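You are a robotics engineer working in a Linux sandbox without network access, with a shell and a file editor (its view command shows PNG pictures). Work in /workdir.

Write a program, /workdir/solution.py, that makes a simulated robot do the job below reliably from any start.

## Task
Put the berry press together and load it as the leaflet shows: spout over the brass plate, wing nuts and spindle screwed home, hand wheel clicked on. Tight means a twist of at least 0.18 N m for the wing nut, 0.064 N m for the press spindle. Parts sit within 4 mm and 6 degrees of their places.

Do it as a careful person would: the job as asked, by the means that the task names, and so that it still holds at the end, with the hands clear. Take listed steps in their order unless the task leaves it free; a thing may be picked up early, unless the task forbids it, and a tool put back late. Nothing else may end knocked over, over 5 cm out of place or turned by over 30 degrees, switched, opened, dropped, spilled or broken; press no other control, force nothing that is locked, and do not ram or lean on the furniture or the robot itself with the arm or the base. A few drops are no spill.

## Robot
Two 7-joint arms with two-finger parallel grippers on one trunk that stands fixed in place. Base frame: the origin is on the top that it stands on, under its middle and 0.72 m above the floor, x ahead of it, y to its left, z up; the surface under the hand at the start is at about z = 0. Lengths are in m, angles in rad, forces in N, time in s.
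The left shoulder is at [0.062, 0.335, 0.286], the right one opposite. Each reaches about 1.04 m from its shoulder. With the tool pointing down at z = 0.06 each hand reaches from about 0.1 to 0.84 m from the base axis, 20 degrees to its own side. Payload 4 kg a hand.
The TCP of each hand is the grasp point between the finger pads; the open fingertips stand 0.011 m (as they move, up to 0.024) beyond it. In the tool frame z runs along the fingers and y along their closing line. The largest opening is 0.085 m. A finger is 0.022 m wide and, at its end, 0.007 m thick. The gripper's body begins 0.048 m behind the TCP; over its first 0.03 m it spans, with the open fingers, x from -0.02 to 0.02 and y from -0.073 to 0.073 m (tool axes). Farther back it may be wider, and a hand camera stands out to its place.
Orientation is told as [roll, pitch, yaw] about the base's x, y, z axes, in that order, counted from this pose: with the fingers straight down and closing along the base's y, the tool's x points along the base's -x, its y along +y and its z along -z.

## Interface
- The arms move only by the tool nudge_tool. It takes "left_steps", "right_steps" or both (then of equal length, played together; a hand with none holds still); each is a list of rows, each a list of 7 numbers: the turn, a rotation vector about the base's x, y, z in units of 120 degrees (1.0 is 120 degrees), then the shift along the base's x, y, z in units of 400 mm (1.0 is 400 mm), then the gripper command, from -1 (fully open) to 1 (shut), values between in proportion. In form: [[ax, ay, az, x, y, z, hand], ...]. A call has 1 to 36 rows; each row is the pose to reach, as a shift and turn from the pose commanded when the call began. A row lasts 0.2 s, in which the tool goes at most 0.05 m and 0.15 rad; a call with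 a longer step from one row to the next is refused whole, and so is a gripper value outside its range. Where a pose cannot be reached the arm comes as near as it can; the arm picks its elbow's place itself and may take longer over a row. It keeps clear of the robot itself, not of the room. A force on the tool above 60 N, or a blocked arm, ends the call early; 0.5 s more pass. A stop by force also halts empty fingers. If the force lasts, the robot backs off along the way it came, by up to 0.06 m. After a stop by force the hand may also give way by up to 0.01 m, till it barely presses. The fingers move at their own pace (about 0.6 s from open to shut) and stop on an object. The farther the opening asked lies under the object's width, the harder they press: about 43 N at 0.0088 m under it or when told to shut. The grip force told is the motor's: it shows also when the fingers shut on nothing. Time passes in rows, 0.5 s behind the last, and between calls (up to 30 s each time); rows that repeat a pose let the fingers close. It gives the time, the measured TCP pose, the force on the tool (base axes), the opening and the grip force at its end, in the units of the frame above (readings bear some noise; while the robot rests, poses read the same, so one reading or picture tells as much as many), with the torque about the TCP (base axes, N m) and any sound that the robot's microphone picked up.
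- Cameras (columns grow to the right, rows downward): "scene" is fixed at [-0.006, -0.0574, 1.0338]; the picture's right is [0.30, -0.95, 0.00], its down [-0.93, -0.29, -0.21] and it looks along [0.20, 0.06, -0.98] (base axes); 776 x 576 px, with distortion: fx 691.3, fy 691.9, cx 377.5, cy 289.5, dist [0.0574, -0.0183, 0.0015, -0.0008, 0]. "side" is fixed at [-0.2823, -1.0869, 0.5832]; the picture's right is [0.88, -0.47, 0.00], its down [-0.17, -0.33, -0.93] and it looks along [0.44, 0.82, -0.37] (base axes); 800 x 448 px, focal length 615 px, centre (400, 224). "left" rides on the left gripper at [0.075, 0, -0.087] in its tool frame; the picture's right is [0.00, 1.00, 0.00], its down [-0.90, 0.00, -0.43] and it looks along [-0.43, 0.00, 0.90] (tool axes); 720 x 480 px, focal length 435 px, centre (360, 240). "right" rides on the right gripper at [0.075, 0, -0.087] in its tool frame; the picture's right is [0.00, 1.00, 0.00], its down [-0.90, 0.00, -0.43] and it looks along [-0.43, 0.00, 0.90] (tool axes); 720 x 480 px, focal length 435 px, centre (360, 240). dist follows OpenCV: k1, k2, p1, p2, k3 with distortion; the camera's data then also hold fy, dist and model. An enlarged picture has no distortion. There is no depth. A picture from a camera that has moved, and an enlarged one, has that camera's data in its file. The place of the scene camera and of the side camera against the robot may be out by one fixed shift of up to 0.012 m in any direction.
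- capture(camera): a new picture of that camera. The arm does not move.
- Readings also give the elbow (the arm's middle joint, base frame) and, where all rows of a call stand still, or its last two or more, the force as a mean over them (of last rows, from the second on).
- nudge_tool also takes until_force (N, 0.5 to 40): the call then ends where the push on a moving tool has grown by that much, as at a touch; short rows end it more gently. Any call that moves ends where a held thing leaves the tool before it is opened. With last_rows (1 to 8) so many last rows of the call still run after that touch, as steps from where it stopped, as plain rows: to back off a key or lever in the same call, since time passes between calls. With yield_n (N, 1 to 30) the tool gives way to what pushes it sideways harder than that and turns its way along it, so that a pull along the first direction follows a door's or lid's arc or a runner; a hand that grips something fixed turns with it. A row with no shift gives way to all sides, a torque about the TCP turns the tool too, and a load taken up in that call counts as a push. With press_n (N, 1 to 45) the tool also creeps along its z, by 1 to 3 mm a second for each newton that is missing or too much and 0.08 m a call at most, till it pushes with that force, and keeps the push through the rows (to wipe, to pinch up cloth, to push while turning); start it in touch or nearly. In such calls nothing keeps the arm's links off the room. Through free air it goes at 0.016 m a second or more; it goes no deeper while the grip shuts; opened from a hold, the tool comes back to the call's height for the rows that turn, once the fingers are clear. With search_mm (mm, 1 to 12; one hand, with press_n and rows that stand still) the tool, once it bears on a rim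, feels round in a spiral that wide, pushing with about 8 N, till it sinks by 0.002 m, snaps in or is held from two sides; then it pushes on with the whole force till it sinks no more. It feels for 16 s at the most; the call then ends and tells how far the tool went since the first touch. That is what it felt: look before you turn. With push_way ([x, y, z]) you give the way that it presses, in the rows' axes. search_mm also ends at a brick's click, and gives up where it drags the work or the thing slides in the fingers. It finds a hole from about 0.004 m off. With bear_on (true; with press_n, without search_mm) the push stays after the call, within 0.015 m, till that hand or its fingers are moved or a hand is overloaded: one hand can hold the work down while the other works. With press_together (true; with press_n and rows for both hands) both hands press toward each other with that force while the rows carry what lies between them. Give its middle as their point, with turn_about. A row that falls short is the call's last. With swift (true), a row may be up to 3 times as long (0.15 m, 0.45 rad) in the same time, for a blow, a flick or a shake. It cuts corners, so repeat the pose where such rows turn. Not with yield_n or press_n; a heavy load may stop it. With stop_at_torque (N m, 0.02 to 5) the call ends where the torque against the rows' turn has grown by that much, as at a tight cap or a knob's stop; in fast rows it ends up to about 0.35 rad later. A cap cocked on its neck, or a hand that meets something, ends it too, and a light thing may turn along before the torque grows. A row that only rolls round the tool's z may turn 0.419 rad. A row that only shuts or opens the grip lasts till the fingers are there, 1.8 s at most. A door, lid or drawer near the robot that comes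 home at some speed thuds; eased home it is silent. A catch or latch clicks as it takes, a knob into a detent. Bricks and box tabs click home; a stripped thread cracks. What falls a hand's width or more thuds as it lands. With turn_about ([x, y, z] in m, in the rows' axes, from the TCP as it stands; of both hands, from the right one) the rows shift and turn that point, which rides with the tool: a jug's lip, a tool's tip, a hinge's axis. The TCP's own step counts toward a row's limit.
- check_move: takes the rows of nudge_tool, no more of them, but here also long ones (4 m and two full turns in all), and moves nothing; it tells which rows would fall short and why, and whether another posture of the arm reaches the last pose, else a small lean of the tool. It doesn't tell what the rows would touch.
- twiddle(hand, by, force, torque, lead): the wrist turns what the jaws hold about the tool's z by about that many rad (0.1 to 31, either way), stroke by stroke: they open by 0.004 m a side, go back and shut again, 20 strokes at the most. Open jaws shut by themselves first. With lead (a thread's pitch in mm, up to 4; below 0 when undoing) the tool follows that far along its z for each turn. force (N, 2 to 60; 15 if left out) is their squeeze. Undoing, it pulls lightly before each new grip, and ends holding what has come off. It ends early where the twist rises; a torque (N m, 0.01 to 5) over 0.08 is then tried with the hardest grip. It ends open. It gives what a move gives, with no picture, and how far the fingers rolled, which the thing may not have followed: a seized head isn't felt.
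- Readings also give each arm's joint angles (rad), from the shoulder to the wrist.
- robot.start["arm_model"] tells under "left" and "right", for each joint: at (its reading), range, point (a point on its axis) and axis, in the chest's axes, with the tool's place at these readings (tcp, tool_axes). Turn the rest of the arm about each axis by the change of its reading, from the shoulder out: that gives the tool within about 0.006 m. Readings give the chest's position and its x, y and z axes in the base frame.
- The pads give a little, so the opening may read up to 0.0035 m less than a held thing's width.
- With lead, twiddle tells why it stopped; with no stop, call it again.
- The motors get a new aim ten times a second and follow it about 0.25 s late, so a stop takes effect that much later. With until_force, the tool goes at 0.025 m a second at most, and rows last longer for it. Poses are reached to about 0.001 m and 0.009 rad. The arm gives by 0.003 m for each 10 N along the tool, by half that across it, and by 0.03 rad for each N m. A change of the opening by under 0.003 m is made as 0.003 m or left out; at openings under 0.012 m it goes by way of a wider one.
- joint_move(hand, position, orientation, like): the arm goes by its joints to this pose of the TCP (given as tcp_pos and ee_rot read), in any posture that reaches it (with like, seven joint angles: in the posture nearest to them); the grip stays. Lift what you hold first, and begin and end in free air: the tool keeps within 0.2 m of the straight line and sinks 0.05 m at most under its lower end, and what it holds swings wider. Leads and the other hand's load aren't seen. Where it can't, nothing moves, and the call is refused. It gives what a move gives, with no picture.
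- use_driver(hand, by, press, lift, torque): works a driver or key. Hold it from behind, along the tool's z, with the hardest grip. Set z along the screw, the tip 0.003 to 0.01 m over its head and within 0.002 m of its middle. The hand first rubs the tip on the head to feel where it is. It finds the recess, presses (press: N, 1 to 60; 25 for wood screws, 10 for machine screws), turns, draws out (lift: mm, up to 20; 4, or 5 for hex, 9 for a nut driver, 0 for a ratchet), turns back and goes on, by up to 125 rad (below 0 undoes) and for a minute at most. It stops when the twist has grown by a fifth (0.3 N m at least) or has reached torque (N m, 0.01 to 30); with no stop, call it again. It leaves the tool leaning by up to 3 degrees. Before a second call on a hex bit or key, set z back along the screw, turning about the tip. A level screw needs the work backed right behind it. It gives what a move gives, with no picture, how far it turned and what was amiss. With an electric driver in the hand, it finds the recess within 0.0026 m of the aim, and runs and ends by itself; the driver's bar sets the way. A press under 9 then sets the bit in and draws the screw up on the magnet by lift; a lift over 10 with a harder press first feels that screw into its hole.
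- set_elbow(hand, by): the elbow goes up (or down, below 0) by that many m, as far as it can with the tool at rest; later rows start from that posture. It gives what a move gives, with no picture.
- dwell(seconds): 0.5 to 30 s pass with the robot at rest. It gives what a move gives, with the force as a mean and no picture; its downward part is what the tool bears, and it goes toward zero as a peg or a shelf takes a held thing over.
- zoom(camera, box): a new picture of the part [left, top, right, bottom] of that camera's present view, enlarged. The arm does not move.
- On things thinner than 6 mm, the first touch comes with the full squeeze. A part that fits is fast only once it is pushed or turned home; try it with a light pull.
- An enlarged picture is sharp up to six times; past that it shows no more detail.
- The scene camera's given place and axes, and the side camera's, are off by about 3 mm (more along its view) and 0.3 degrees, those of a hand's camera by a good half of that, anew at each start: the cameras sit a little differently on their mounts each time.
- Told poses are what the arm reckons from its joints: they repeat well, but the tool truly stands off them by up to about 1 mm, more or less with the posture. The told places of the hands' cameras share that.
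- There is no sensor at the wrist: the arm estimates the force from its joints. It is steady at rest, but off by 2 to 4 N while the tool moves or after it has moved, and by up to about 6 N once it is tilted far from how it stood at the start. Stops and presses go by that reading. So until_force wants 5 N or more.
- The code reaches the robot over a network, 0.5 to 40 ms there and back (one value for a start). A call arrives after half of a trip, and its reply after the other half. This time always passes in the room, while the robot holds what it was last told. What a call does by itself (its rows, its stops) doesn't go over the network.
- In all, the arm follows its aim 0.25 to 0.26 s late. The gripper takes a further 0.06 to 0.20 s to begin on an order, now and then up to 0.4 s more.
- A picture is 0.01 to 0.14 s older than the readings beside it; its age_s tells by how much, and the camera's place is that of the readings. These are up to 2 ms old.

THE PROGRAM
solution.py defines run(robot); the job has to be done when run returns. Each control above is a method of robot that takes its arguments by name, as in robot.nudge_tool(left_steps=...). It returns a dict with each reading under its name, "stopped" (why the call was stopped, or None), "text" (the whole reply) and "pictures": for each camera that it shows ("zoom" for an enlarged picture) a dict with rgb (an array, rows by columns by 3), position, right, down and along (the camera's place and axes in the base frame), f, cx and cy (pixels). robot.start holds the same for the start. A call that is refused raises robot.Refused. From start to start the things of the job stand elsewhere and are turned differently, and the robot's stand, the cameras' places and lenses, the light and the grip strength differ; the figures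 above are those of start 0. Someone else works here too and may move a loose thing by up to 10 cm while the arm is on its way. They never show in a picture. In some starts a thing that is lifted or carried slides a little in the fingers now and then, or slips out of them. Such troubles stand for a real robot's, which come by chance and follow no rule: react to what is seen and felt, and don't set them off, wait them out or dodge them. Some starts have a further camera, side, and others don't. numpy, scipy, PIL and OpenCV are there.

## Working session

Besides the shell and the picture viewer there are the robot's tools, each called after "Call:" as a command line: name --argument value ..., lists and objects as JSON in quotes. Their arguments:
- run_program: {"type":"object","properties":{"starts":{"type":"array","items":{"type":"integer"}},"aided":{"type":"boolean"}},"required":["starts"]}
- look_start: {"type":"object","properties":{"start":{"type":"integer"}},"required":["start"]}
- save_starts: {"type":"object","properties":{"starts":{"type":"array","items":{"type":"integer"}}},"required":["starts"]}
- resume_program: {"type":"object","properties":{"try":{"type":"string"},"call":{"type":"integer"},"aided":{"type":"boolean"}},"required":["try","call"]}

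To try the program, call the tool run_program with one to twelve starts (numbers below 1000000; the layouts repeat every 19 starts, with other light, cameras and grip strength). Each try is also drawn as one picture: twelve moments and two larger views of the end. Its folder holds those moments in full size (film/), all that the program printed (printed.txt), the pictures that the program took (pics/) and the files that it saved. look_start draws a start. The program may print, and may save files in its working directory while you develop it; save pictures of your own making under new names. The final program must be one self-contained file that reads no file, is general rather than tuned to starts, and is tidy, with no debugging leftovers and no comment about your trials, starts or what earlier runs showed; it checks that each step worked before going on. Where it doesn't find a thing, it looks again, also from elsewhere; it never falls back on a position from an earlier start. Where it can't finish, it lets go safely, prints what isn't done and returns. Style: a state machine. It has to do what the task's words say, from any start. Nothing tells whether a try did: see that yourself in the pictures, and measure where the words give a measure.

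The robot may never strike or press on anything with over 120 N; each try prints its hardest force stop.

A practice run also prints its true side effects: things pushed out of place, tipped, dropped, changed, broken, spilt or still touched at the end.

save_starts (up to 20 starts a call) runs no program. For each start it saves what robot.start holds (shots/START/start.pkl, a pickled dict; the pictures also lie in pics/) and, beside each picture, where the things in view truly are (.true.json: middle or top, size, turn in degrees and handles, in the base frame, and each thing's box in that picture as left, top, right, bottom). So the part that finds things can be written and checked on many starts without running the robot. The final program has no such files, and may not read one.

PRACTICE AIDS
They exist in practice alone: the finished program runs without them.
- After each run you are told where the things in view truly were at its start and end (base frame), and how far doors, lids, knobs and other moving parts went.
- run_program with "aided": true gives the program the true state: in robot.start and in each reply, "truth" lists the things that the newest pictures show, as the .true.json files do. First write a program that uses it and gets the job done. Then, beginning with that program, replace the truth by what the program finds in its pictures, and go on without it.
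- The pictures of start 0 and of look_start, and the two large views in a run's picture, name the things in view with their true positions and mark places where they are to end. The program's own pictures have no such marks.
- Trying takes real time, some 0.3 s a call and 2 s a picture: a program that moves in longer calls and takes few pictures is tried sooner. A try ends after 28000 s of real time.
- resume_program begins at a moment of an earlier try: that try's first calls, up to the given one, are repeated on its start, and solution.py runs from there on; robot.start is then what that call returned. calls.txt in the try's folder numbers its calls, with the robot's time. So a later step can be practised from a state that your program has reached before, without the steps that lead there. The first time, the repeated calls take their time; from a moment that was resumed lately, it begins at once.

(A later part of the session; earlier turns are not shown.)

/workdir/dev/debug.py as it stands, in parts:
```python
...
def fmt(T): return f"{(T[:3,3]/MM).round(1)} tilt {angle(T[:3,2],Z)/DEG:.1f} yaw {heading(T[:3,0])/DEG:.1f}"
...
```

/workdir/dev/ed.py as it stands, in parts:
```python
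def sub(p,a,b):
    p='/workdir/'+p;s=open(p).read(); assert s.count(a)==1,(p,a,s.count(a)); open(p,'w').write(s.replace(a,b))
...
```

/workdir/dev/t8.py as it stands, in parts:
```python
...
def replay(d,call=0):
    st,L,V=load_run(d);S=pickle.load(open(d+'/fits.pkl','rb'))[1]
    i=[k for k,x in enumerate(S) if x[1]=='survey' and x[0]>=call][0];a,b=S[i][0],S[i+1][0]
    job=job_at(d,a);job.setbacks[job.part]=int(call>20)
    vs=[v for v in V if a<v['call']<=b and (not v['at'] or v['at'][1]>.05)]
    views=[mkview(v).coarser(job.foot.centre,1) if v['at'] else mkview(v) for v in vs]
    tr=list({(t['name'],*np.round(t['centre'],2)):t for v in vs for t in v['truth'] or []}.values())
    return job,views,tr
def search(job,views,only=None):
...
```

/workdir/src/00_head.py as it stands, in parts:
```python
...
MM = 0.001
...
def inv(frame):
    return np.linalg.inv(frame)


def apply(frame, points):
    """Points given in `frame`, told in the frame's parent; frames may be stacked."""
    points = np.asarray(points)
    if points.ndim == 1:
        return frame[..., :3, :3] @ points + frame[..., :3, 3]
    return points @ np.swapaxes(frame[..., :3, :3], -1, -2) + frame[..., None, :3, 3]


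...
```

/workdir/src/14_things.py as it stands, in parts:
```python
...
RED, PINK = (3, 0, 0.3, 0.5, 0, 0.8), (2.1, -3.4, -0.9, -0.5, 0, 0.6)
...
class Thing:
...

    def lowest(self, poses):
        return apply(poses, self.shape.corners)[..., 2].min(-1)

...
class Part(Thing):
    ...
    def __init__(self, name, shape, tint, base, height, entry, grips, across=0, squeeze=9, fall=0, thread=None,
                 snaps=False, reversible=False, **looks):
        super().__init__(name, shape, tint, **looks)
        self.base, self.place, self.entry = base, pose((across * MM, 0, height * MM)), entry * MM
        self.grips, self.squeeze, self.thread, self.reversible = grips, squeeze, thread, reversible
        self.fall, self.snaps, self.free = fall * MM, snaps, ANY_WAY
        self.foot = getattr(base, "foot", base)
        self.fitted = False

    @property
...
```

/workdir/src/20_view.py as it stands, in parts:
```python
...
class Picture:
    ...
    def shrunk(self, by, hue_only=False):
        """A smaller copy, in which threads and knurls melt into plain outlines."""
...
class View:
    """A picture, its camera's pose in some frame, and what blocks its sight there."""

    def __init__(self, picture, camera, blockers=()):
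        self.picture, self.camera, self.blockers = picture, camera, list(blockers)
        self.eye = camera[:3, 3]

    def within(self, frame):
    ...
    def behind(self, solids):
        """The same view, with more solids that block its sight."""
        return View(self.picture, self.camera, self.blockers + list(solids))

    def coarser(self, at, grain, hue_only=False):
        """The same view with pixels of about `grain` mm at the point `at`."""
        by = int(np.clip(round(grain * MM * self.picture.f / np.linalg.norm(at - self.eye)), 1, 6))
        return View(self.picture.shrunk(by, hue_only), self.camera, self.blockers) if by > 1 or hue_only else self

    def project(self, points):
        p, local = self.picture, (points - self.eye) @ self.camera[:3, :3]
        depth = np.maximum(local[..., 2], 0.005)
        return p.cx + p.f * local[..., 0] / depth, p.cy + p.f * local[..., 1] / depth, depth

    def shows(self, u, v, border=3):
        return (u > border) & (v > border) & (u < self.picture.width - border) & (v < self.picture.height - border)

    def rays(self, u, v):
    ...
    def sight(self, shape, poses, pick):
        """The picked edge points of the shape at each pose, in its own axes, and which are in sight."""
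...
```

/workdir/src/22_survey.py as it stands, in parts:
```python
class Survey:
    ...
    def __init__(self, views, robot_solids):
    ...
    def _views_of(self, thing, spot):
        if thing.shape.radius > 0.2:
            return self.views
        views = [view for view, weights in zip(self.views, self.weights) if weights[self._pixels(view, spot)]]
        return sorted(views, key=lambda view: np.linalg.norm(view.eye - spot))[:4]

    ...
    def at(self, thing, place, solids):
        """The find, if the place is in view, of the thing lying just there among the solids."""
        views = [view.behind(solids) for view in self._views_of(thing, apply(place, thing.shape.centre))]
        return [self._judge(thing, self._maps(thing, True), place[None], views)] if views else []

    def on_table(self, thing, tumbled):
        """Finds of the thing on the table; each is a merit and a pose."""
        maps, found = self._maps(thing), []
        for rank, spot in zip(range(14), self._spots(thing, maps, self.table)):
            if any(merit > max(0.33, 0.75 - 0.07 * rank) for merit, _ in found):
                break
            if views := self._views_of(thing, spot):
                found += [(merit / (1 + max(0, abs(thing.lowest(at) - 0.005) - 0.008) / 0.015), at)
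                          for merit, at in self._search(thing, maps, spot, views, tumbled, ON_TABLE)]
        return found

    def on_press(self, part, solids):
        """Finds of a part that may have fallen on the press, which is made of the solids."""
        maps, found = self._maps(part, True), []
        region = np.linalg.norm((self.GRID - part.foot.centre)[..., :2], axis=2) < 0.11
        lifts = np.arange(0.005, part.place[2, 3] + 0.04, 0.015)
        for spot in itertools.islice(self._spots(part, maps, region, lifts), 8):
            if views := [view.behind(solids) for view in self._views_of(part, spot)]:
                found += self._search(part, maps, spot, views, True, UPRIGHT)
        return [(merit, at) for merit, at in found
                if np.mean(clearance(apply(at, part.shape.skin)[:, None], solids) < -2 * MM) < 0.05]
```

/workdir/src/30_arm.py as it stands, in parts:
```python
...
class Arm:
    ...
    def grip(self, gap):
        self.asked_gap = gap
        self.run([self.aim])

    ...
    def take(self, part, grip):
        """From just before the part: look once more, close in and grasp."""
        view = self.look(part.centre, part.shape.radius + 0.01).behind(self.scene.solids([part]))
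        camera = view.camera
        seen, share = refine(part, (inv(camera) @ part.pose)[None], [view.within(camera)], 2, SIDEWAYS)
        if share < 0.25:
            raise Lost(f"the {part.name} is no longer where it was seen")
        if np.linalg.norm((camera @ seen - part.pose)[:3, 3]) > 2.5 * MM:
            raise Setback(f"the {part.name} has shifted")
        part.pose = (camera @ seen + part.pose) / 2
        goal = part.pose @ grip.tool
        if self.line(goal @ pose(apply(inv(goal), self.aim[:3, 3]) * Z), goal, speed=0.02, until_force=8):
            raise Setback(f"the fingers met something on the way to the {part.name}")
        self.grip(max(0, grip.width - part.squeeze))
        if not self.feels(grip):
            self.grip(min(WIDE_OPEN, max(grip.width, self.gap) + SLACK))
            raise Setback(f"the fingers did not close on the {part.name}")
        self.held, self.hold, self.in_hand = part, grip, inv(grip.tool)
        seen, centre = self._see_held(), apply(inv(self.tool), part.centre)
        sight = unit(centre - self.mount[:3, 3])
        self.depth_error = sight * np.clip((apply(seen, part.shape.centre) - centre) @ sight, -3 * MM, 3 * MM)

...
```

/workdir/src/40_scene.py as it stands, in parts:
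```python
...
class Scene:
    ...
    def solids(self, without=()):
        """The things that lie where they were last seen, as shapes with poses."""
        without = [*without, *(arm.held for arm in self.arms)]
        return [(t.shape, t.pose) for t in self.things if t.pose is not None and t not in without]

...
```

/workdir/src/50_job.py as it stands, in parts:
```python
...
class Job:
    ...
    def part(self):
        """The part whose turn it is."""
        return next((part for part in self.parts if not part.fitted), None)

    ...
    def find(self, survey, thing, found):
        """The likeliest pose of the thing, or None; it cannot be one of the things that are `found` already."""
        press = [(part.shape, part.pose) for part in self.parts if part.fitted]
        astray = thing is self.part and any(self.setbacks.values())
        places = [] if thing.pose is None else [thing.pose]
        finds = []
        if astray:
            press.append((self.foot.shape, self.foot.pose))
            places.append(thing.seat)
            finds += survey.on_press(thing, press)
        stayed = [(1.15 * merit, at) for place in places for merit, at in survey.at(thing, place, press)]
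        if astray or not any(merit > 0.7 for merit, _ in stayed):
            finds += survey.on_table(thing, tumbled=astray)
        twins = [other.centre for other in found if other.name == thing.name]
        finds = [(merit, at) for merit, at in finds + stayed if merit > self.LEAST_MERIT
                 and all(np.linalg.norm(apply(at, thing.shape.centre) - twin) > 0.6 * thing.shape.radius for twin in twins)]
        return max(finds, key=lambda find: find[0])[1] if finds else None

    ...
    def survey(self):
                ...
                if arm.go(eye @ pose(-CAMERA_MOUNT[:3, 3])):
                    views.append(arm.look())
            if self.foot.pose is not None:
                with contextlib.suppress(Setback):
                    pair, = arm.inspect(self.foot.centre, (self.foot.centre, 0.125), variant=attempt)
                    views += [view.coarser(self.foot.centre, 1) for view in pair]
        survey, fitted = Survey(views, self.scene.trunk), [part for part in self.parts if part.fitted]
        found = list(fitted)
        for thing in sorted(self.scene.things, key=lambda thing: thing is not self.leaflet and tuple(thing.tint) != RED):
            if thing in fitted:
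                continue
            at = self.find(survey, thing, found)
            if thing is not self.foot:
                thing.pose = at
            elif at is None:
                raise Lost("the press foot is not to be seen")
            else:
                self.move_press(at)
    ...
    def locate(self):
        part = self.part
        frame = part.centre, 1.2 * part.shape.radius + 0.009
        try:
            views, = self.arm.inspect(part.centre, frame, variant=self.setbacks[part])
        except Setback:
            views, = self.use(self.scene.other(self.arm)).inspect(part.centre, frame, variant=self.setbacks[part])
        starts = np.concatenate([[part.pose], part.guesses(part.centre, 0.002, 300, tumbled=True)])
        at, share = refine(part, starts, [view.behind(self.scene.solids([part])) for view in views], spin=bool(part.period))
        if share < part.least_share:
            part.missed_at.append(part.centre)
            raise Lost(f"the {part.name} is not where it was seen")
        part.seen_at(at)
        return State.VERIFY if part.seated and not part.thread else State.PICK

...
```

```bash
cd /workdir; cat dev/debug.py dev/build.py dev/core.py dev/t8.py dev/par.sh; ls runs | tr '\n' ' '
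```

```text
# ---- development only ----
import pickle,time,os,sys,traceback
np.set_printoptions(precision=4,suppress=True,linewidth=200)
LOG=[];VIEWS=[];TAG=[''];FITS=[];SNAPS=[];JOB=[None];TXT=[];TRUTH={}
def say(*a,loud=False):
    s=' '.join(str(x) for x in a);TXT.append(s)
    if loud: print(s[:230])
def fmt(T): return f"{(T[:3,3]/MM).round(1)} tilt {angle(T[:3,2],Z)/DEG:.1f} yaw {heading(T[:3,0])/DEG:.1f}"
_call=Link.call
def _logged(self,control,**a):
    try: r=_call(self,control,**a)
    except Setback as e: LOG.append((control,a,{'refused':str(e)}));say('REFUSED',e,loud=True);raise
    LOG.append((control,a,{k:v for k,v in r.items() if k!='pictures'}))
    if r.get('truth'):
        TRUTH['now']=r['truth'];A=TRUTH.setdefault('all',{})
        if not TAG[0].startswith('survey'): A.clear()
        A.update({(t['name'],*np.round(t['centre'],2)):t for t in r['truth']})
    if control in('nudge_tool','twiddle','joint_move','dwell','check_move'):
        extra=[l.replace("; the commanded pose now lies on the row's line, as far along as the tool got",'').replace('the force on the tool changed by as much as was asked','FORCE') for l in r['text'].split('\n') if not l.startswith(('left_','right_','left joints','right joints','chest','time','every row'))]
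        opt={k:v for k,v in a.items() if not k.endswith('steps') and control!='joint_move'}
        h=a.get('hand') or ('left' if 'left_steps' in a else 'right' if 'right_steps' in a else JOB[0].arm.name)
        one=len(a.get(h+'_steps',[]))==1
        if extra or opt or one or control=='joint_move': say('    #',len(LOG),control,h,opt,extra,*([f"z {r[h+'_tcp_pos'][2]/MM:.1f} F",np.round(r[h+'_force'],1),'M',np.round(r[h+'_torque'],3),f"gap {r[h+'_finger_gap']/MM:.1f} grip {r[h+'_gripper_force']} q7 {r[h+'_joint angles'][6]}"] if h+'_force' in r else []))
    return r
Link.call=_logged
_look=Arm.look
def _looked(self,*a,**k):
    v=_look(self,*a,**k);v.picture.n=len(VIEWS);VIEWS.append(dict(tag=TAG[0],arm=self.name,camera=v.camera,tool=self.tool,gap=self.gap,call=len(LOG),at=a,in_hand=self.in_hand,truth=TRUTH.get('now')));return v
Arm.look=_looked
_refine=refine
def refine(thing,starts,views,reach=6,free=ANY_WAY,spin=False):
    T,s=_refine(thing,starts,views,reach,free,spin)
    who=sys._getframe(1).f_code.co_name
    if who!='_judge':
        V=VIEWS[views[-1].picture.n];W=V['camera']@inv(views[-1].camera)
        names={id(t.shape):t.name for t in JOB[0].scene.things};names.update({id(finger_shape(g)):g for g in {round(v['gap']) for v in VIEWS[-6:]}|{round(a.gap) for a in JOB[0].scene.arms}});names[id(PALM)]='palm'
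        FITS.append(dict(name=thing.name,who=who,views=[v.picture.n for v in views],T=W@T,start=W@starts[0],share=s,frame=W,free=free,reach=reach,blockers=[[(names.get(id(b)),W@at) for b,at in v.blockers] for v in views]))
        c=apply(W@T,thing.shape.centre);tr=[t for t in V['truth'] or [] if t['name']==thing.name];e=''
        if tr: t=min(tr,key=lambda t:np.linalg.norm(c-t['centre']));e=f"err {((c-t['centre'])/MM).round(1)} ttilt {t.get('tilt',0)}"
        d=apply(T,thing.shape.centre)-apply(starts[0],thing.shape.centre)
        say(f"   fit{len(FITS)-1} {who} {thing.name} s {s:.2f} d {(d/MM).round(1)} r {(rotvec(T@inv(starts[0]))/DEG).round(1)} at {fmt(W@T)}",e)
    return T,s
def snap(job): return dict(v=2,poses=[t.pose for t in job.scene.things],fitted=[p.fitted for p in job.parts],arm=job.arm.name,arms=[(a.mount,a.asked_gap,a.held and job.parts.index(a.held),a.in_hand,a.hold and tuple(a.hold),a.depth_error) for a in job.scene.arms],places=[p.place for p in job.parts])
def restore(job,s):
    for t,p in zip(job.scene.things,s['poses'] if 'v' in s else s['poses'][1::-1]+s['poses'][2:]): t.pose=p
    for t,p,q in zip(job.parts,s['fitted'],s['places']): t.fitted=p;t.place[0,3]=q[0,3]
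    for a,(m,g,h,i,hold,de) in zip(job.scene.arms,s['arms']):
        a.mount,a.asked_gap,a.held,a.in_hand,a.hold,a.depth_error=m,g,None if h is None else job.parts[h],i,hold and Grip(*hold),de
        a.calibrated=True;job.lost=False
        if a.name==s['arm']: job.arm=a
def _wrap(name):
    f=getattr(Job,name)
    def g(self):
        TAG[0]=name+' '+(self.part.name if self.part else '');SNAPS.append((len(LOG),name,snap(self)))
        say(f"[{len(LOG)} t{self.link.readings['time']:.0f} cpu{time.process_time():.0f}] {TAG[0].upper()} {self.arm.name}")
        try: return f(self)
        except Setback as e: say(f"  [{len(LOG)}] SETBACK in {TAG[0]}: {e}");print(len(LOG),name,end=' ');raise
    setattr(Job,name,g)
_take=Arm.take
def _took(self,part,grip):
    say(f"   take {self.name} w {grip.width} cost {grip.cost:.2f} final {grip.final} lean {angle(grip.tool[:3,2],-Z)/DEG:.0f} worldlean {angle((part.pose@grip.tool)[:3,2],-Z)/DEG:.0f} q {self.reading('joint angles').round(2)}");return _take(self,part,grip)
Arm.take=_took
DROP=0;DROPPED=collections.Counter();RND=[None]
_travel=Arm.travel
def _travelled(self,way):
    if DROP and self.held and TAG[0].startswith(('carry','hand_over')) and not DROPPED[self.held] and RND[0].random()<DROP:
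        DROPPED[self.held]+=1;k=int(RND[0].integers(1,len(way)+1));g=self.asked_gap
        say(f"DROP {self.held.name} row {k}/{len(way)} at",(way[k-1][:3,3]/MM).round(),loud=True)
        self.run(way[:k]);self.grip(min(85,self.gap+25));self.grip(g)
        raise Setback('test drop')
    return _travel(self,way)
Arm.travel=_travelled
_find=Job.find
def _found(self,survey,thing,found):
    at=_find(self,survey,thing,found);c=[t for t in TRUTH.get('all',{}).values() if thing.name in t['name']]
    if c:
        t=min(c,key=lambda t:np.linalg.norm(apply(at,thing.shape.centre)-t['centre'])) if at is not None else c[0]
        e=99 if at is None else np.linalg.norm((apply(at,thing.shape.centre)-t['centre'])[:2])/MM
        if e>6 or thing is self.part: say('   found',thing.name,at is not None and fmt(at),f"err {e:.0f} true",t['centre'],t.get('tilt',0),loud=e>6)
    elif at is None: say('   NOT found',thing.name,loud=True)
    return at
Job.find=_found
RESUME=None;EXPERIMENT=None
def run(robot):
    t0=time.time();RND[0]=np.random.default_rng(int(abs(robot.start['left_tcp_pos'][0])*1e5))
    for s in State:
        if s is not State.DONE: _wrap(s.name.lower())
    job=None
    try:
        if RESUME:
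            for k,v in RESUME[2].items(): robot.start.setdefault(k,v)
            LOG.extend([('old',{},{})]*RESUME[3])
        job=JOB[0]=Job(robot)
        if RESUME: restore(job,RESUME[1])
        if EXPERIMENT: EXPERIMENT(job)
        elif RESUME: job.run(State[RESUME[0].upper()])
        else: job.run()
    except Exception: say(traceback.format_exc());print(traceback.format_exc()[-900:])
    finally:
        say(f"fitted {sum(p.fitted for p in job.parts)}/11 real {time.time()-t0:.0f} cpu {time.process_time():.0f}",loud=True)
        open('log.txt','w').write('\n'.join(TXT)+'\n')
        pickle.dump(({a:b for a,b in robot.start.items() if a!='pictures'},LOG,VIEWS),open('log.pkl','wb'));pickle.dump((FITS,SNAPS),open('fits.pkl','wb'))
"""build.py [final | RUNDIR CALL [experiment.py]]"""
import sys,glob,pickle,base64
s=''.join(open(f).read() for f in sorted(glob.glob('/workdir/src/*.py')))
a=sys.argv[1:]
if a[:1]!=['final']:
    s+=open('/workdir/dev/debug.py').read()
    if a and not a[0].endswith('.py'):
        F,S=pickle.load(open(a[0]+'/fits.pkl','rb'));st,L,V=pickle.load(open(a[0]+'/log.pkl','rb'))
        n,name,snap=[x for x in S if x[0]<=int(a[1])][-1];print('resume',n,name)
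        st=dict(st);[st.update({k:v for k,v in r.items() if k not in('truth','text')}) for c,_,r in L[:int(a[1])]]
        s+=f"import base64\nRESUME=pickle.loads(base64.b64decode({base64.b64encode(pickle.dumps((name,snap,st,int(a[1]))))!r}))\n"
    if a and a[-1].endswith('.py'): s+=open(a[-1]).read()
import os
s=s.replace('DROP=0;','DROP=%s;'%os.environ.get('DROP',0))
open('/workdir/solution.py','w').write(s);compile(s,'solution.py','exec')
import sys,glob,json,pickle,time
sys.path.insert(0,'/workdir/dev')
from common import load
from mont import mont
for _f in sorted(glob.glob('/workdir/src/*.py')): exec(compile(open(_f).read(),_f,'exec'))
np.set_printoptions(precision=3,suppress=True,linewidth=200)
def draw(view,items,edges=False,crop=None):
    im=view.picture.rgb[:,:,::-1].copy(); k=1;o=np.zeros(2)
    if crop:
        sh,T=items[0]; u,v,d=view.project(apply(T,sh.centre)); r=sh.radius*1.35*view.picture.f/d; k=crop/2/r; o=np.array([u-r,v-r])
        im=cv2.warpAffine(im,np.array([[k,0,-k*o[0]],[0,k,-k*o[1]]]),(crop,crop),flags=cv2.INTER_CUBIC)
    if edges:
        for e in (view.picture.edges[1:]-o)*k: cv2.circle(im,(int(e[0]+.5),int(e[1]+.5)),0,(255,200,0),-1)
    for sh,T in items:
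        P,c=view.sight(sh,T[None],np.arange(len(sh.points))); u,v,_=view.project(apply(T,P[0][c[0]]))
        for a,b in zip((u-o[0])*k,(v-o[1])*k):
            if abs(a)<3000 and abs(b)<3000: cv2.circle(im,(int(a*16),int(b*16)),16,(0,255,0),-1,cv2.LINE_AA,4)
    return im
def load_run(d):
    start,LOG,VIEWS=pickle.load(open(d+'/log.pkl','rb'))
    pics=[p for p in sorted(glob.glob(d+'/pics/*.png'),key=lambda p:int(p.split('/')[-1].split('_')[0])) if '/000_' not in p]
    for v,p in zip(VIEWS,pics): v['file']=p
    return start,LOG,VIEWS
def mkview(v):
    return View(Picture(load(v['file'])),v['camera'],[(finger_shape(round(v['gap'])),v['tool'])])
def fmt(T): return f"{(T[:3,3]/MM).round(1)} tilt {angle(T[:3,2],Z)/DEG:.1f} yaw {heading(T[:3,0])/DEG:.1f}"
_d=open('/workdir/dev/debug.py').read();exec(_d[_d.index('def restore('):_d.index('def _wrap(')])
class Fake:
    class Refused(Exception): pass
    def __init__(s,st): s.start=st
    def check_move(s,**k): return {'text':''}
def job_at(d,call):
    F,S=pickle.load(open(d+'/fits.pkl','rb'));st,L,V=load_run(d);st=dict(st)
    for c,_,r in L[:call]: st.update(r)
    job=Job(Fake(st));s=[x for x in S if x[0]<=call][-1][2]
    restore(job,s)
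    return job
@functools.lru_cache(None)
def _things(d): return {t.name:t for t in Job(Fake(load_run(d)[0])).scene.things}
def get_fit(d,i):
    f=pickle.load(open(d+'/fits.pkl','rb'))[0][i];V=load_run(d)[2];T=_things('/workdir/runs/008_start0')
    views=[View(Picture(load(V[n]['file'])),V[n]['camera'],[(PALM if b=='palm' else finger_shape(b) if isinstance(b,int) else T[b].shape,at) for b,at in bl if b is not None]) for n,bl in zip(f['views'],f['blockers'])]
    f['truth']=[t for t in V[f['views'][-1]]['truth'] or [] if t['name']==f['name']]
    return f,T[f['name']],views
"""survey vs truth: t8.py RUNDIR[:CALL]...  (replays Job.survey's search on saved pictures)"""
from core import *
def replay(d,call=0):
    st,L,V=load_run(d);S=pickle.load(open(d+'/fits.pkl','rb'))[1]
    i=[k for k,x in enumerate(S) if x[1]=='survey' and x[0]>=call][0];a,b=S[i][0],S[i+1][0]
    job=job_at(d,a);job.setbacks[job.part]=int(call>20)
    vs=[v for v in V if a<v['call']<=b and (not v['at'] or v['at'][1]>.05)]
    views=[mkview(v).coarser(job.foot.centre,1) if v['at'] else mkview(v) for v in vs]
    tr=list({(t['name'],*np.round(t['centre'],2)):t for v in vs for t in v['truth'] or []}.values())
    return job,views,tr
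def search(job,views,only=None):
    survey=Survey(views,job.scene.trunk);fitted=[p for p in job.parts if p.fitted];found=list(fitted)
    for th in sorted(job.scene.things,key=lambda t:t is not job.leaflet and tuple(t.tint)!=RED):
        if th in fitted: continue
        t0=time.time();at=job.find(survey,th,found) if not only or th is only else th.pose
        if th is job.foot: job.move_press(at);survey.bound(th.centre,.66 if any(job.setbacks.values()) else .56)
        th.pose=at
        if at is not None: found.append(th);survey.explain([th,*fitted] if th is job.foot else [th])
        yield th,time.time()-t0,survey
if __name__=='__main__':
  for x in sys.argv[1:]:
    d,_,c=x.partition(':');job,views,tr=replay(d,int(c or 0));T=0
    for th,dt,_ in search(job,views):
        T+=dt;mine=[t for t in tr if th.name in t['name']]
        if th.pose is None: print(x[-14:],th.name,'NONE');continue
        if not mine: continue
        t=min(mine,key=lambda t:np.linalg.norm(t['centre']-th.centre));e=(th.centre-t['centre'])/MM
        if np.abs(e[:2]).max()>4 or abs(angle(th.pose[:3,2],Z)/DEG-t.get('tilt',0))>12: print(x[-14:],th.name,e.round(),fmt(th.pose),t)
    print(x[-14:],f'{T:.0f}s')
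#!/bin/bash
# par.sh script dirs... : run on two halves
s=$1; shift; a=("$@"); n=$(( (${#a[@]}+1)/2 ))
export OMP_NUM_THREADS=1 OPENBLAS_NUM_THREADS=1
python $s "${a[@]:0:$n}" > /tmp/p0 2>&1 &
python $s "${a[@]:$n}" > /tmp/p1 2>&1; wait; cat /tmp/p0 /tmp/p1
002_start14 003_start12 004_start8 005_start8 006_start0 006_start7 007_start20 007_start24 007_start25 007_start29 007_start30 007_start32 007_start35 007_start37 008_start0 008_start8 009_start0 009_start8 010_start0 010_start7 010_start8 011_start8 012_start0 012_start7 012_start8 013_start8 014_start8 015_start8 016_start8 017_start8 018_start8 019_start8 020_start8 021_start0 021_start1 021_start10 021_start2 021_start3 021_start4 021_start5 021_start6 021_start7 021_start9 022_start6 
```

```bash
cd /workdir/dev; cat > t17.py <<'E'
"""list all finds for the current part in a re-survey"""
from t8 import *
for x in sys.argv[1:]:
    d,_,c=x.partition(':');job,views,tr=replay(d,int(c or 0));part=job.part
    for name in('at','on_table','on_press'):
        def w(name=name,f=getattr(Survey,name)):
            def g(s,th,*a,**k):
                r=f(s,th,*a,**k)
                if th is part:
                    for m,T in r: print('  ',name,f'{m:.2f}',(apply(T,th.shape.centre)/MM).round(),fmt(T))
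                return r
            setattr(Survey,name,g)
        w()
    for th,dt,_ in search(job,views):
        if th is part: print(x,th.name,th.pose is not None and fmt(th.pose),[t for t in tr if th.name in t['name']],dt);break
E
./par.sh t17.py ../runs/021_start5:107 ../runs/021_start2:465; cat ../src/10_shape.py ../src/12_parts.py
```

```text
   on_press 0.43 [358. -55.  37.] [359.8 -55.5  29.8] tilt 16.0 yaw -137.8
   on_press 0.96 [354. -56.  28.] [354.6 -55.6  35. ] tilt 173.8 yaw -145.9
   at 0.03 [161. 147.   2.] [158.2 146.5  -4.4] tilt 26.2 yaw -150.2
   at 0.53 [355. -55.  39.] [354.4 -55.5  32. ] tilt 5.0 yaw 106.6
   on_table 0.89 [133. 234.   7.] [133.3 234.5   0. ] tilt 0.5 yaw 61.1
   on_table 0.90 [133. 234.   7.] [133.3 234.5  -0. ] tilt 0.5 yaw -38.7
../runs/021_start5:107 strainer plate [354.6 -55.6  35. ] tilt 173.8 yaw -145.9 [{'name': 'strainer plate', 'centre': [0.134, 0.234, 0.007], 'size': [0.092, 0.092, 0.014], 'yaw': -49.0, 'tilt': 0, 'foot_top_z': [0.0, 0.014]}] 3.1747539043426514
   on_press 0.29 [409. 221.  22.] [400.3 218.7  21.5] tilt 89.0 yaw -74.8
   on_press 0.40 [374. 113. 134.] [373.6 112.9 124.5] tilt 1.4 yaw -86.0
   on_press 0.40 [374. 113. 134.] [373.6 112.9 124.5] tilt 1.4 yaw -86.0
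   on_press 0.19 [359. 170. 157.] [351.3 166.7 161.9] tilt 120.0 yaw 128.5
   on_press 0.10 [369. 171. 132.] [368.8 174.3 141.1] tilt 157.8 yaw 111.2
   on_press 0.12 [361. 171. 157.] [362.6 178.5 162.5] tilt 123.5 yaw -151.0
   on_press 0.10 [369. 171. 136.] [369.5 172.6 145.5] tilt 168.8 yaw 110.4
   on_press 0.22 [407. 217.  41.] [410.7 208.8  44.6] tilt 112.4 yaw 68.7
   at 0.37 [374. 113. 135.] [372.5 114.9 126.2] tilt 18.0 yaw 97.7
   on_table 0.49 [ 430. -185.   20.] [ 430.6 -184.5   10. ] tilt 4.3 yaw -79.4
   on_table 0.51 [ 430. -185.   20.] [ 430.2 -184.9   10.2] tilt 1.8 yaw 103.1
../runs/021_start2:465 wing nut [ 430.2 -184.9   10.2] tilt 1.8 yaw 103.1 [{'name': 'wing nut', 'centre': [0.374, 0.113, 0.133], 'size': [0.036, 0.016, 0.019], 'yaw': 94.0, 'tilt': 0, 'foot_top_z': [0.124, 0.143]}, {'name': 'wing nut', 'centre': [0.432, -0.185, 0.02], 'size': [0.036, 0.016, 0.019], 'yaw': -74.0, 'tilt': 0, 'foot_top_z': [0.01, 0.029]}] 17.809065580368042
# ----------------------------------------------------------------------------
# Models of the things: their sharp edges and their solid bodies
# ----------------------------------------------------------------------------

class Shape:
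    """Edges to look for, and solids that hide edges or stand in the way. Built in mm.

    A rounded shape shows its edges only where they make its outline.
    """

    def __init__(self, spacing, rounded=False):
        self.spacing, self.rounded = spacing, rounded
        self.points = np.zeros((0, 3))
        self.tangents = np.zeros((0, 3))
        self.flanks = np.zeros(0)
        self.tubes = []
        self.hulls = []
        self.facets = []
        self.corners = np.zeros((0, 3))

    def _edge(self, points, tangents, flank=0.0):
        self.points = np.vstack([self.points, points * MM])
        self.tangents = np.vstack([self.tangents, np.broadcast_to(unit(tangents), points.shape)])
        self.flanks = np.r_[self.flanks, np.full(len(points), flank * MM)]
        return self

    def _solid(self, corners):
        self.corners = np.vstack([self.corners, corners * MM])
        self.centre = (self.corners.min(0) + self.corners.max(0)) / 2
        self.radius = np.linalg.norm(self.corners - self.centre, axis=1).max()
        return self

    def ring(self, r, z, x=0, y=0):
        a = np.linspace(0, 2 * np.pi, max(12, int(2 * np.pi * r / self.spacing)), endpoint=False)
        return self._edge(r * compass(a) + [x, y, z], compass(a + np.pi / 2))

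    def line(self, a, b, flank=0.0):
        a, b = np.asarray(a, float), np.asarray(b, float)
        count = max(1, round(np.linalg.norm(b - a) / self.spacing))
        return self._edge(a + np.outer((np.arange(count) + 0.5) / count, b - a), b - a, flank)

    def loop(self, corners):
        for a, b in zip(corners, np.roll(corners, 1, 0)):
            self.line(a, b)
        return self

    def frame(self, xs, ys, z):
        return self.loop([(xs[0], ys[0], z), (xs[1], ys[0], z), (xs[1], ys[1], z), (xs[0], ys[1], z)])

    def wall(self, r, z0, z1, x=0, y=0):
        """The two outlines of a cylinder, which shift with the place of the eye."""
        return self.line((x, y, z0), (x, y, z1), r).line((x, y, z0), (x, y, z1), -r)

    def tube(self, r, z0, z1, bore=0, x=0, y=0):
        self.tubes.append([v * MM for v in (r, z0, z1, bore, x, y)])
        rim = r * compass(np.arange(24) * 15 * DEG)
        return self._solid(np.vstack([rim + [x, y, z0], rim + [x, y, z1]]))

    def hull(self, corners):
        corners = np.asarray(corners, float)
        hull = ConvexHull(corners * MM)
        self.hulls.append(np.unique(hull.equations.round(6) + 0.0, axis=0).astype(np.float32))
        self.facets.extend(hull.points[hull.simplices])
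        return self._solid(corners)

    def box(self, xs, ys, zs):
        return self.hull(list(itertools.product(xs, ys, zs)))

    def surface(self):
        """Points spread over the solids."""
        step, found = max(self.spacing, 3) * MM, []
        for r, z0, z1, bore, x, y in self.tubes:
            circles = [(r, z) for z in np.linspace(z0, z1, int((z1 - z0) / step) + 2)]
            circles += itertools.product(np.arange(bore, r, step), (z0, z1))
            found += [a * compass(np.linspace(0, 2 * np.pi, int(2 * np.pi * a / step) + 2)) + [x, y, z]
                      for a, z in circles]
        for facet in self.facets:
            n = int(np.linalg.norm(facet - np.roll(facet, 1, 0), axis=1).max() / step) + 1
            found.append(np.array([(i, j, n - i - j) for i in range(n + 1) for j in range(n + 1 - i)]) @ facet / n)
        found = np.vstack([self.corners] + found)
        return found[np.unique(np.round(found / step), axis=0, return_index=True)[1]]

    @property
    def skin(self):
        """Some fifty of these points."""
        return self.surface[::len(self.surface) // 50 + 1]

    def edges(self, eyes, pick):
        """The picked edge points as seen from each eye: eyes by points by 3."""
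        way = eyes[:, None] - self.points[pick]
        side = unit(np.stack([-way[..., 1], way[..., 0], np.zeros(way.shape[:2])], -1))
        return self.points[pick] + side * self.flanks[pick, None]

    def hides(self, points, eyes, beyond=False, graze=0.0008):
        """Whether the line of sight from each point to its eye runs through a solid, also `beyond` the point."""
        way = unit(eyes[:, None] - points).astype(np.float32) + np.float32(1e-7)
        points = points.astype(np.float32)
        hidden = np.zeros(points.shape[:2], bool)
        flat = way[..., 0] ** 2 + way[..., 1] ** 2
        skin, begin = 0.3 * graze, -1 if beyond else 0
        for r, z0, z1, bore, x, y in self.tubes:
            a, b = (z0 + skin - points[..., 2]) / way[..., 2], (z1 - skin - points[..., 2]) / way[..., 2]
            px, py = points[..., 0] - x, points[..., 1] - y
            mid = -(px * way[..., 0] + py * way[..., 1]) / flat
            miss = px ** 2 + py ** 2 - mid ** 2 * flat
            half = np.sqrt(np.maximum((r - skin) ** 2 - miss, 0) / flat)
            enter = np.maximum(np.maximum(np.minimum(a, b), mid - half), begin)
            leave = np.minimum(np.maximum(a, b), mid + half)
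            depth = leave - enter
            if bore:
                half = np.sqrt(np.maximum((bore + skin) ** 2 - miss, 0) / flat)
                depth -= np.maximum(np.minimum(leave, mid + half) - np.maximum(enter, mid - half), 0)
            hidden |= depth > graze
        for planes in self.hulls:
            slope = planes[:, :3] @ way.reshape(-1, 3).T + np.float32(1e-9)
            reach = -(planes[:, :3] @ points.reshape(-1, 3).T + planes[:, 3:] + skin) / slope
            enter = np.where(slope < 0, reach, begin).max(0)
            leave = np.where(slope > 0, reach, 9).min(0)
            hidden |= (leave - enter > graze).reshape(hidden.shape)
        return hidden

    def distance(self, points):
        """About how far each point is outside the solids; below zero inside."""
        best = np.full(len(points), np.inf)
        for r, z0, z1, bore, x, y in self.tubes:
            radial = np.hypot(points[:, 0] - x, points[:, 1] - y)
            a = np.maximum(radial - r, bore - radial) if bore else radial - r
            b = np.maximum(z0 - points[:, 2], points[:, 2] - z1)
            best = np.minimum(best, np.where((a > 0) & (b > 0), np.hypot(a, b), np.maximum(a, b)))
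        for planes in self.hulls:
            best = np.minimum(best, (planes[:, :3] @ points.T + planes[:, 3:]).max(0))
        return best


POST = 69            # mm from the middle of the press to each post
FLIP = rot(X * np.pi)


def foot_shape():
    """The origin is under the middle of the ring; the brass plate lies toward -y."""
    s = Shape(3).box((-86, 86), (-74, 60), (0, 13.2)).tube(55.8, 12, 20.2, bore=52)
    s.ring(55.8, 20.1).ring(52, 20.4).frame((-32.4, 32.4), (-70, -57.6), 13.9)
    s.frame((-85.8, 85.8), (-73.5, 59.4), 12.9)
    for x in (-POST, POST):
        s.tube(7.5, 12, 112.8, x=x).wall(7.55, 20, 112, x=x).ring(7.55, 112.8, x=x)
        s.tube(4, 112, 138.9, x=x).wall(4.05, 114, 137, x=x).ring(3.1, 139.7, x=x)
    return s


def pan_shape():
    """The spout points toward -y."""
    s = Shape(2).tube(50.8, 0, 23.9, bore=47.5).tube(50.8, 0, 3.5).box((-8.6, 8.6), (-76, -50), (9, 11))
    s.ring(50.8, 23.9).ring(47.5, 23.8).ring(50.9, 1).wall(50.9, 2, 23)
    s.spacing = 1
    for side in (-1, 1):
        s.box((6.4 * side, 8.6 * side), (-76, -50), (9, 21.2))
        for x, z in ((8.6, 21.2), (6.4, 21.2), (8.6, 9)):
            s.line((x * side, -52, z), (x * side, -76, z))
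    return s.line((-8, -76.2, 10.3), (8, -76.2, 10.3))


def strainer_shape():
    s = Shape(2).tube(46, 0, 4).tube(28.7, 3, 12.6).tube(27.2, 12, 14)
    return s.ring(46, 4).ring(46, 0).ring(28.7, 4).ring(28.7, 12.6).ring(27.2, 14)


def cage_shape():
    s = Shape(2).tube(36, 0, 60, bore=30.5).wall(36.4, 1, 59)
    for z in (0, 60):
        s.ring(35.8, z).ring(30.5, z)
    for z in (7, 15, 45, 53):
        s.ring(36.6, z)
    return s


def pouch_shape():
    s = Shape(1.5, rounded=True).wall(26.7, 10, 26)
    for r, z in ((26.7, 10), (26, 5.4), (24.6, 2), (20, -0.5)):
        s.tube(r, z, 36 - z).ring(r, z).ring(r, 36 - z)
    return s


def plate_shape():
    s = Shape(1.5).tube(29, 0, 10).tube(7, 9, 22.4).tube(5.6, 22, 24).ring(29, 10).ring(29, 0).wall(29, 0, 10)
    s.spacing = 0.8
    return s.ring(7, 22.4).ring(5.6, 24).wall(7, 11, 22)


def block_shape():
    s = Shape(1).tube(17, 0, 16, bore=8).tube(17, 15, 21.1).tube(16, 21, 22).wall(17, 0, 21)
    return s.ring(9, 22.3).ring(16, 22.1).ring(17, 21.1).ring(17, 15.6).ring(17, 0).ring(8, 0)


def yoke_shape():
    s = Shape(2.5).box((-84, 84), (-14, 14), (0, 11.8)).tube(12.6, 11, 17.4, bore=6.6)
    s.frame((-84, 84), (-14, 14), 11.8).frame((-84, 84), (-14, 14), 0)
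    s.spacing = 1
    for z in (0, 11.8):
        s.ring(5, z, x=POST).ring(5, z, x=-POST)
    return s.ring(12.6, 17.4).ring(6.6, 17.3).ring(7.4, 18).ring(6.6, 0)


def nut_shape():
    """The wings stand along x."""
    s = Shape(0.8).tube(8, 0, 9.6, bore=4.3).wall(8, 1, 9).ring(8, 9.5).ring(8, 0.5)
    s.ring(4.3, 9.5).ring(5, 10.1).ring(4.3, 0.4)
    wing = [(8.2, 2.2), (11.7, 3.3), (17.8, 9.9), (17.9, 17.6), (13.4, 19), (6.9, 10.9)]
    for side in (-1, 1):
        s.hull([(side * x, y, z) for x, z in wing for y in (-1.85, 1.85)])
        for y, ((x0, z0), (x1, z1)) in itertools.product((-1.85, 1.85), zip(wing, wing[1:])):
            s.line((side * x0, y, z0), (side * x1, y, z1))
        for x, z in wing[2:5]:
            s.line((side * x, -1.6, z), (side * x, 1.6, z))
    return s


def spindle_shape():
    """The thread looks thinner than it is, as its flanks mirror what lies behind."""
    s = Shape(0.8).tube(4.6, 0.7, 44).tube(13.6, 43.3, 56.2).tube(4.9, 55, 67.5).tube(3.2, 67, 68.2)
    s.wall(4.6, 2, 38).wall(13.8, 44, 55).wall(4.9, 57, 66)
    return s.ring(4.4, 0.7).ring(13.6, 43.3).ring(13.6, 56.2).ring(3.2, 68.2)


def wheel_shape():
    s = Shape(1.5).tube(29, 2.5, 10.5, bore=22.9).tube(27, 0.5, 12.5, bore=22.9).tube(11, 0, 15.5)
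    s.tube(3, 15, 18).ring(29, 10.5).ring(29, 2.5).wall(29, 3, 10).ring(11, 15.5).ring(5.5, 0)
    return s.ring(27, 12.5).ring(22.9, 12.5).ring(27, 0.5).ring(22.9, 0.5)


def board_shape():
    return Shape(5).box((-140, 140), (-120, 120), (0, 10)).frame((-140, 140), (-120, 120), 10)


def socket_shape():
    """The wooden socket on one of the boards."""
    s = Shape(1.5).tube(14, 0, 27.8, bore=7).wall(14, 1, 27)
    return s.ring(14, 27.6).ring(7, 27.7).ring(14, 0)


def leaflet_shape():
    """A sheet that leans back on its stand, facing -x."""
    sheet = [(-96, -210, 7), (-96, 210, 7), (53, 210, 264), (53, -210, 264)]
    return Shape(8).hull(sheet + list(itertools.product((-96, 97), (-210, 210), (0,)))).loop(sheet)


def mast_shape():
    """The robot's own mast, between the arms."""
    s = Shape(10).tube(60, 0, 90).box((-120, 90), (-35, 35), (80, 125))
    return s.hull([(x + dx, y, z) for x, z in ((0, 100), (-150, 800)) for dx in (-30, 30) for y in (-30, 30)])


def finger_reach(gap):
    """How far the fingertips stand beyond the TCP at an opening, both in mm."""
    return np.sqrt(57.5 ** 2 - (gap / 2 - 5.5) ** 2) - 33


def pad_shape(gap):
    """The edges of the two finger pads that the hand's own camera sees."""
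    s, tip, inner = Shape(0.5), finger_reach(gap) + 0.8, gap * 0.504
    for side in (-1, 1):
        face, seam, back = side * inner, side * (inner + 1.5), side * (inner + 6.65)
        s.box((-10, 10), (face, back), (tip - 35, tip - 3))
        for x, y in ((11, seam), (11, back), (-11, face)):
            s.line((x, y, tip - 5), (x, y, tip - 36))
        s.line((10.3, face, tip - 2.4), (10.3, back, tip - 2.4)).line((11, seam, tip - 37.5), (11, back, tip - 37.5))
        s.line((6, face, tip), (-6, face, tip))
    return s


@functools.lru_cache(None)
def finger_shape(gap):
    """Both fingers with their links, in the tool's axes, at an opening in whole mm."""
    s, tip, y = Shape(3), finger_reach(gap), gap / 2
    heel = (61 + 0.1 * gap, -68 - 0.3 * gap)
    outlines = [
        (11, [(y, tip), (y + 7, tip), (y + 7, tip - 38), (y, tip - 38)]),
        (8, [(y + 7, tip - 6), (y + 13, tip - 6), (y + 13, tip - 38), (y + 7, tip - 38)]),
        (19.5, [(y, tip - 38), (y + 14, tip - 36), (6, -80), (20, -80)]),
        (13.5, [(y + 13, tip - 36), (y + 28, tip - 43), (y + 32, tip - 50), heel, (heel[0], heel[1] + 9), (30, -88)]),
    ]
    for side, (half, outline) in itertools.product((-1, 1), outlines):
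        s.hull([(x, side * a, b) for a, b in outline for x in (-half, half)])
    return s


def palm_shape():
    """The rest of the hand with its cameras, and the wrist, in the tool's axes."""
    s = Shape(9).hull([(x, side * y, z) for x in (-18, 18) for side in (-1, 1)
                       for y, z in ((20, -48), (43, -80), (38, -105))])
    s.tube(39, -250, -104).tube(46, -355, -250).box((-55, -30), (-18, 18), (-121, -83))
    return s.box((36, 100), (-18, 18), (-125, -83)).box((33, 81), (-46, 46), (-168, -138))


PALM = palm_shape()
MAST = mast_shape()
COLUMN = Shape(10).tube(52, 0, 160).tube(72, 150, 335)
UPPER_ARM = Shape(25).tube(60, 0, 465)
FOREARM = Shape(25).tube(52, 0, 315)
```

```bash
cd /workdir/dev; cat > e.py <<'E'
from ed import *
V='src/20_view.py'
sub(V,'''    def __init__(self, picture, camera, blockers=()):
        self.picture, self.camera, self.blockers = picture, camera, list(blockers)
        self.eye = camera[:3, 3]
''','''    def __init__(self, picture, camera, blockers=(), claimed=None):
        self.picture, self.camera, self.blockers = picture, camera, list(blockers)
        self.eye = camera[:3, 3]
        self.claimed = claimed    # the pixels near edges that are known to belong to other things
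''')
sub(V,'''    def coarser(self, at''','''    def among(self, solids):
        """The same view behind the solids, blind to the edges that they account for."""
        view, claimed = self.behind(solids), np.zeros((self.picture.height, self.picture.width), np.uint8)
        for shape, at in solids:
            points, clear = view.sight(shape, at[None], slice(None))
            u, v, depth = self.project(apply(at, points[clear]))
            for spot in np.column_stack([u, v, 2 * MM * self.picture.f / depth])[self.shows(u, v)].round().astype(int):
                cv2.circle(claimed, spot[:2].tolist(), int(spot[2]), 1, -1)
        return View(self.picture, self.camera, view.blockers, claimed > 0)

    def coarser(self, at''')
sub(V,'''        return View(self.picture.shrunk(by, hue_only), self.camera, self.blockers) if by > 1 or hue_only else self
''','''        if by == 1 and not hue_only:
            return self
        claimed = None if self.claimed is None else self.claimed[by // 2::by, by // 2::by]
        return View(self.picture.shrunk(by, hue_only), self.camera, self.blockers, claimed)
''')
sub(V,'''        return (u > border) & (v > border) & (u < self.picture.width - border) & (v < self.picture.height - border)
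''','''        shown = (np.minimum(u, v) > border) & (u < self.picture.width - border) & (v < self.picture.height - border)
        if self.claimed is not None:
            shown[shown] = ~self.claimed[v[shown].astype(int), u[shown].astype(int)]
        return shown
''')
S='src/22_survey.py'
sub(S,'views = [view.behind(solids) for view in self._views_of(thing, apply','views = [view.among(solids) for view in self._views_of(thing, apply')
sub(S,'[view.behind(solids) for view in self._views_of(part, spot)]','[view.among(solids) for view in self._views_of(part, spot)]')
J='src/50_job.py'
sub(J,'''        astray = thing is self.part and any(self.setbacks.values())
        places = [] if thing.pose is None else [thing.pose]
        finds = []
        if astray:
''','''        astray = self.setbacks[thing] > 0
        places = [] if thing.pose is None else [thing.pose]
        finds = []
        if astray and thing.handled:
''')
sub(J,'''        for thing in sorted(self.scene.things, key=lambda thing: thing is not self.leaflet and tuple(thing.tint) != RED):
''','''        for thing in sorted(self.scene.things, key=lambda thing: (self.setbacks[thing], not thing.striking)):
''')
sub(J,'[view.behind(self.scene.solids([part])) for view in views], spin','[view.among(self.scene.solids([part])) for view in views], spin')
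sub('src/30_arm.py','''        self.held, self.hold, self.in_hand = part, grip, inv(grip.tool)
''','''        self.held, self.hold, self.in_hand, part.handled = part, grip, inv(grip.tool), True
''')
T='src/14_things.py'
sub(T,'''        self.fitted = False
''','''        self.handled = self.fitted = False
''')
sub(T,'''    def lowest(self, poses):''','''    @property
    def striking(self):
        """Whether it is unlikely to be taken for something else."""
        return tuple(self.tint) == RED or self.shape.radius > 0.2

    def lowest(self, poses):''')
sub('dev/t8.py',"key=lambda t:t is not job.leaflet and tuple(t.tint)!=RED","key=lambda t:(job.setbacks[t],not t.striking)")
sub('dev/t8.py',"job.setbacks[job.part]=int(call>20)","job.setbacks[job.part]=int(call>20);job.part.handled=True")
E
python e.py; ./par.sh t17.py ../runs/021_start5:107 ../runs/021_start2:465; grep -n "SURVEY" ../runs/021*/log.txt
```

```text
   at 0.03 [161. 147.   2.] [158.2 146.5  -4.4] tilt 26.2 yaw -150.2
   at 0.32 [353. -56.  25.] [353.9 -55.7  18. ] tilt 4.6 yaw 125.5
   on_table 0.93 [133. 234.   7.] [133.2 234.5  -0. ] tilt 0.5 yaw -100.9
   on_table 0.89 [133. 234.   7.] [133.3 234.5  -0. ] tilt 0.5 yaw -38.7
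../runs/021_start5:107 strainer plate [133.2 234.5  -0. ] tilt 0.5 yaw -100.9 [{'name': 'strainer plate', 'centre': [0.134, 0.234, 0.007], 'size': [0.092, 0.092, 0.014], 'yaw': -49.0, 'tilt': 0, 'foot_top_z': [0.0, 0.014]}] 3.6289124488830566
   on_press 0.27 [402. 216. -18.] [411.3 217.3 -21.8] tilt 69.2 yaw -56.9
   on_press 0.17 [385. 198.  30.] [393.5 201.8  29. ] tilt 86.9 yaw -93.0
   on_press 0.42 [373. 115. 127.] [374.6 112.2 135.7] tilt 159.5 yaw -81.8
   on_press 0.08 [326. 170. 128.] [317.2 170.7 131.3] tilt 107.0 yaw 119.3
   on_press 0.07 [335. 157. 172.] [332.2 161.2 164.3] tilt 34.0 yaw 101.5
   on_press 0.12 [413. 221.  35.] [421.3 223.5  32. ] tilt 69.5 yaw -85.0
   on_press 0.14 [416. 242.  72.] [425.2 244.5  72.1] tilt 90.3 yaw 105.1
   at 0.41 [374. 113. 135.] [373.5 113.5 125.1] tilt 3.4 yaw 94.0
   on_table 0.13 [737. 343.  12.] [745.6 343.3  15.1] tilt 107.8 yaw 89.3
   on_table 0.07 [720. 326.  25.] [720.2 316.5  25.4] tilt 91.3 yaw 180.0
   on_table 0.06 [304.   1.  -6.] [294.7   1.7  -3.3] tilt 106.8 yaw -93.1
   on_table 0.08 [297.  -8.   5.] [306.7  -8.4   2.7] tilt 76.2 yaw 88.4
../runs/021_start2:465 wing nut [373.5 113.5 125.1] tilt 3.4 yaw 94.0 [{'name': 'wing nut', 'centre': [0.374, 0.113, 0.133], 'size': [0.036, 0.016, 0.019], 'yaw': 94.0, 'tilt': 0, 'foot_top_z': [0.124, 0.143]}, {'name': 'wing nut', 'centre': [0.432, -0.185, 0.02], 'size': [0.036, 0.016, 0.019], 'yaw': -74.0, 'tilt': 0, 'foot_top_z': [0.01, 0.029]}] 18.68769907951355
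../runs/021_start0/log.txt:4:[9 t26 cpu1] SURVEY JUICE PAN left
../runs/021_start1/log.txt:2:[8 t20 cpu1] SURVEY JUICE PAN left
../runs/021_start10/log.txt:3:[9 t23 cpu1] SURVEY JUICE PAN left
../runs/021_start2/log.txt:2:[8 t20 cpu1] SURVEY JUICE PAN left
../runs/021_start2/log.txt:326:[469 t645 cpu113] SURVEY WING NUT left
../runs/021_start3/log.txt:2:[7 t18 cpu1] SURVEY JUICE PAN left
../runs/021_start4/log.txt:2:[8 t20 cpu1] SURVEY JUICE PAN left
../runs/021_start4/log.txt:24:[64 t103 cpu42] SURVEY JUICE PAN left
../runs/021_start4/log.txt:45:[115 t179 cpu68] SURVEY JUICE PAN left
../runs/021_start4/log.txt:53:[147 t242 cpu98] SURVEY JUICE PAN left
../runs/021_start4/log.txt:61:[179 t303 cpu128] SURVEY JUICE PAN left
../runs/021_start5/log.txt:2:[8 t20 cpu1] SURVEY JUICE PAN left
../runs/021_start5/log.txt:54:[111 t165 cpu52] SURVEY STRAINER PLATE right
../runs/021_start6/log.txt:2:[8 t20 cpu1] SURVEY JUICE PAN left
../runs/021_start7/log.txt:3:[8 t21 cpu1] SURVEY JUICE PAN left
../runs/021_start9/log.txt:2:[7 t18 cpu1] SURVEY JUICE PAN left
```

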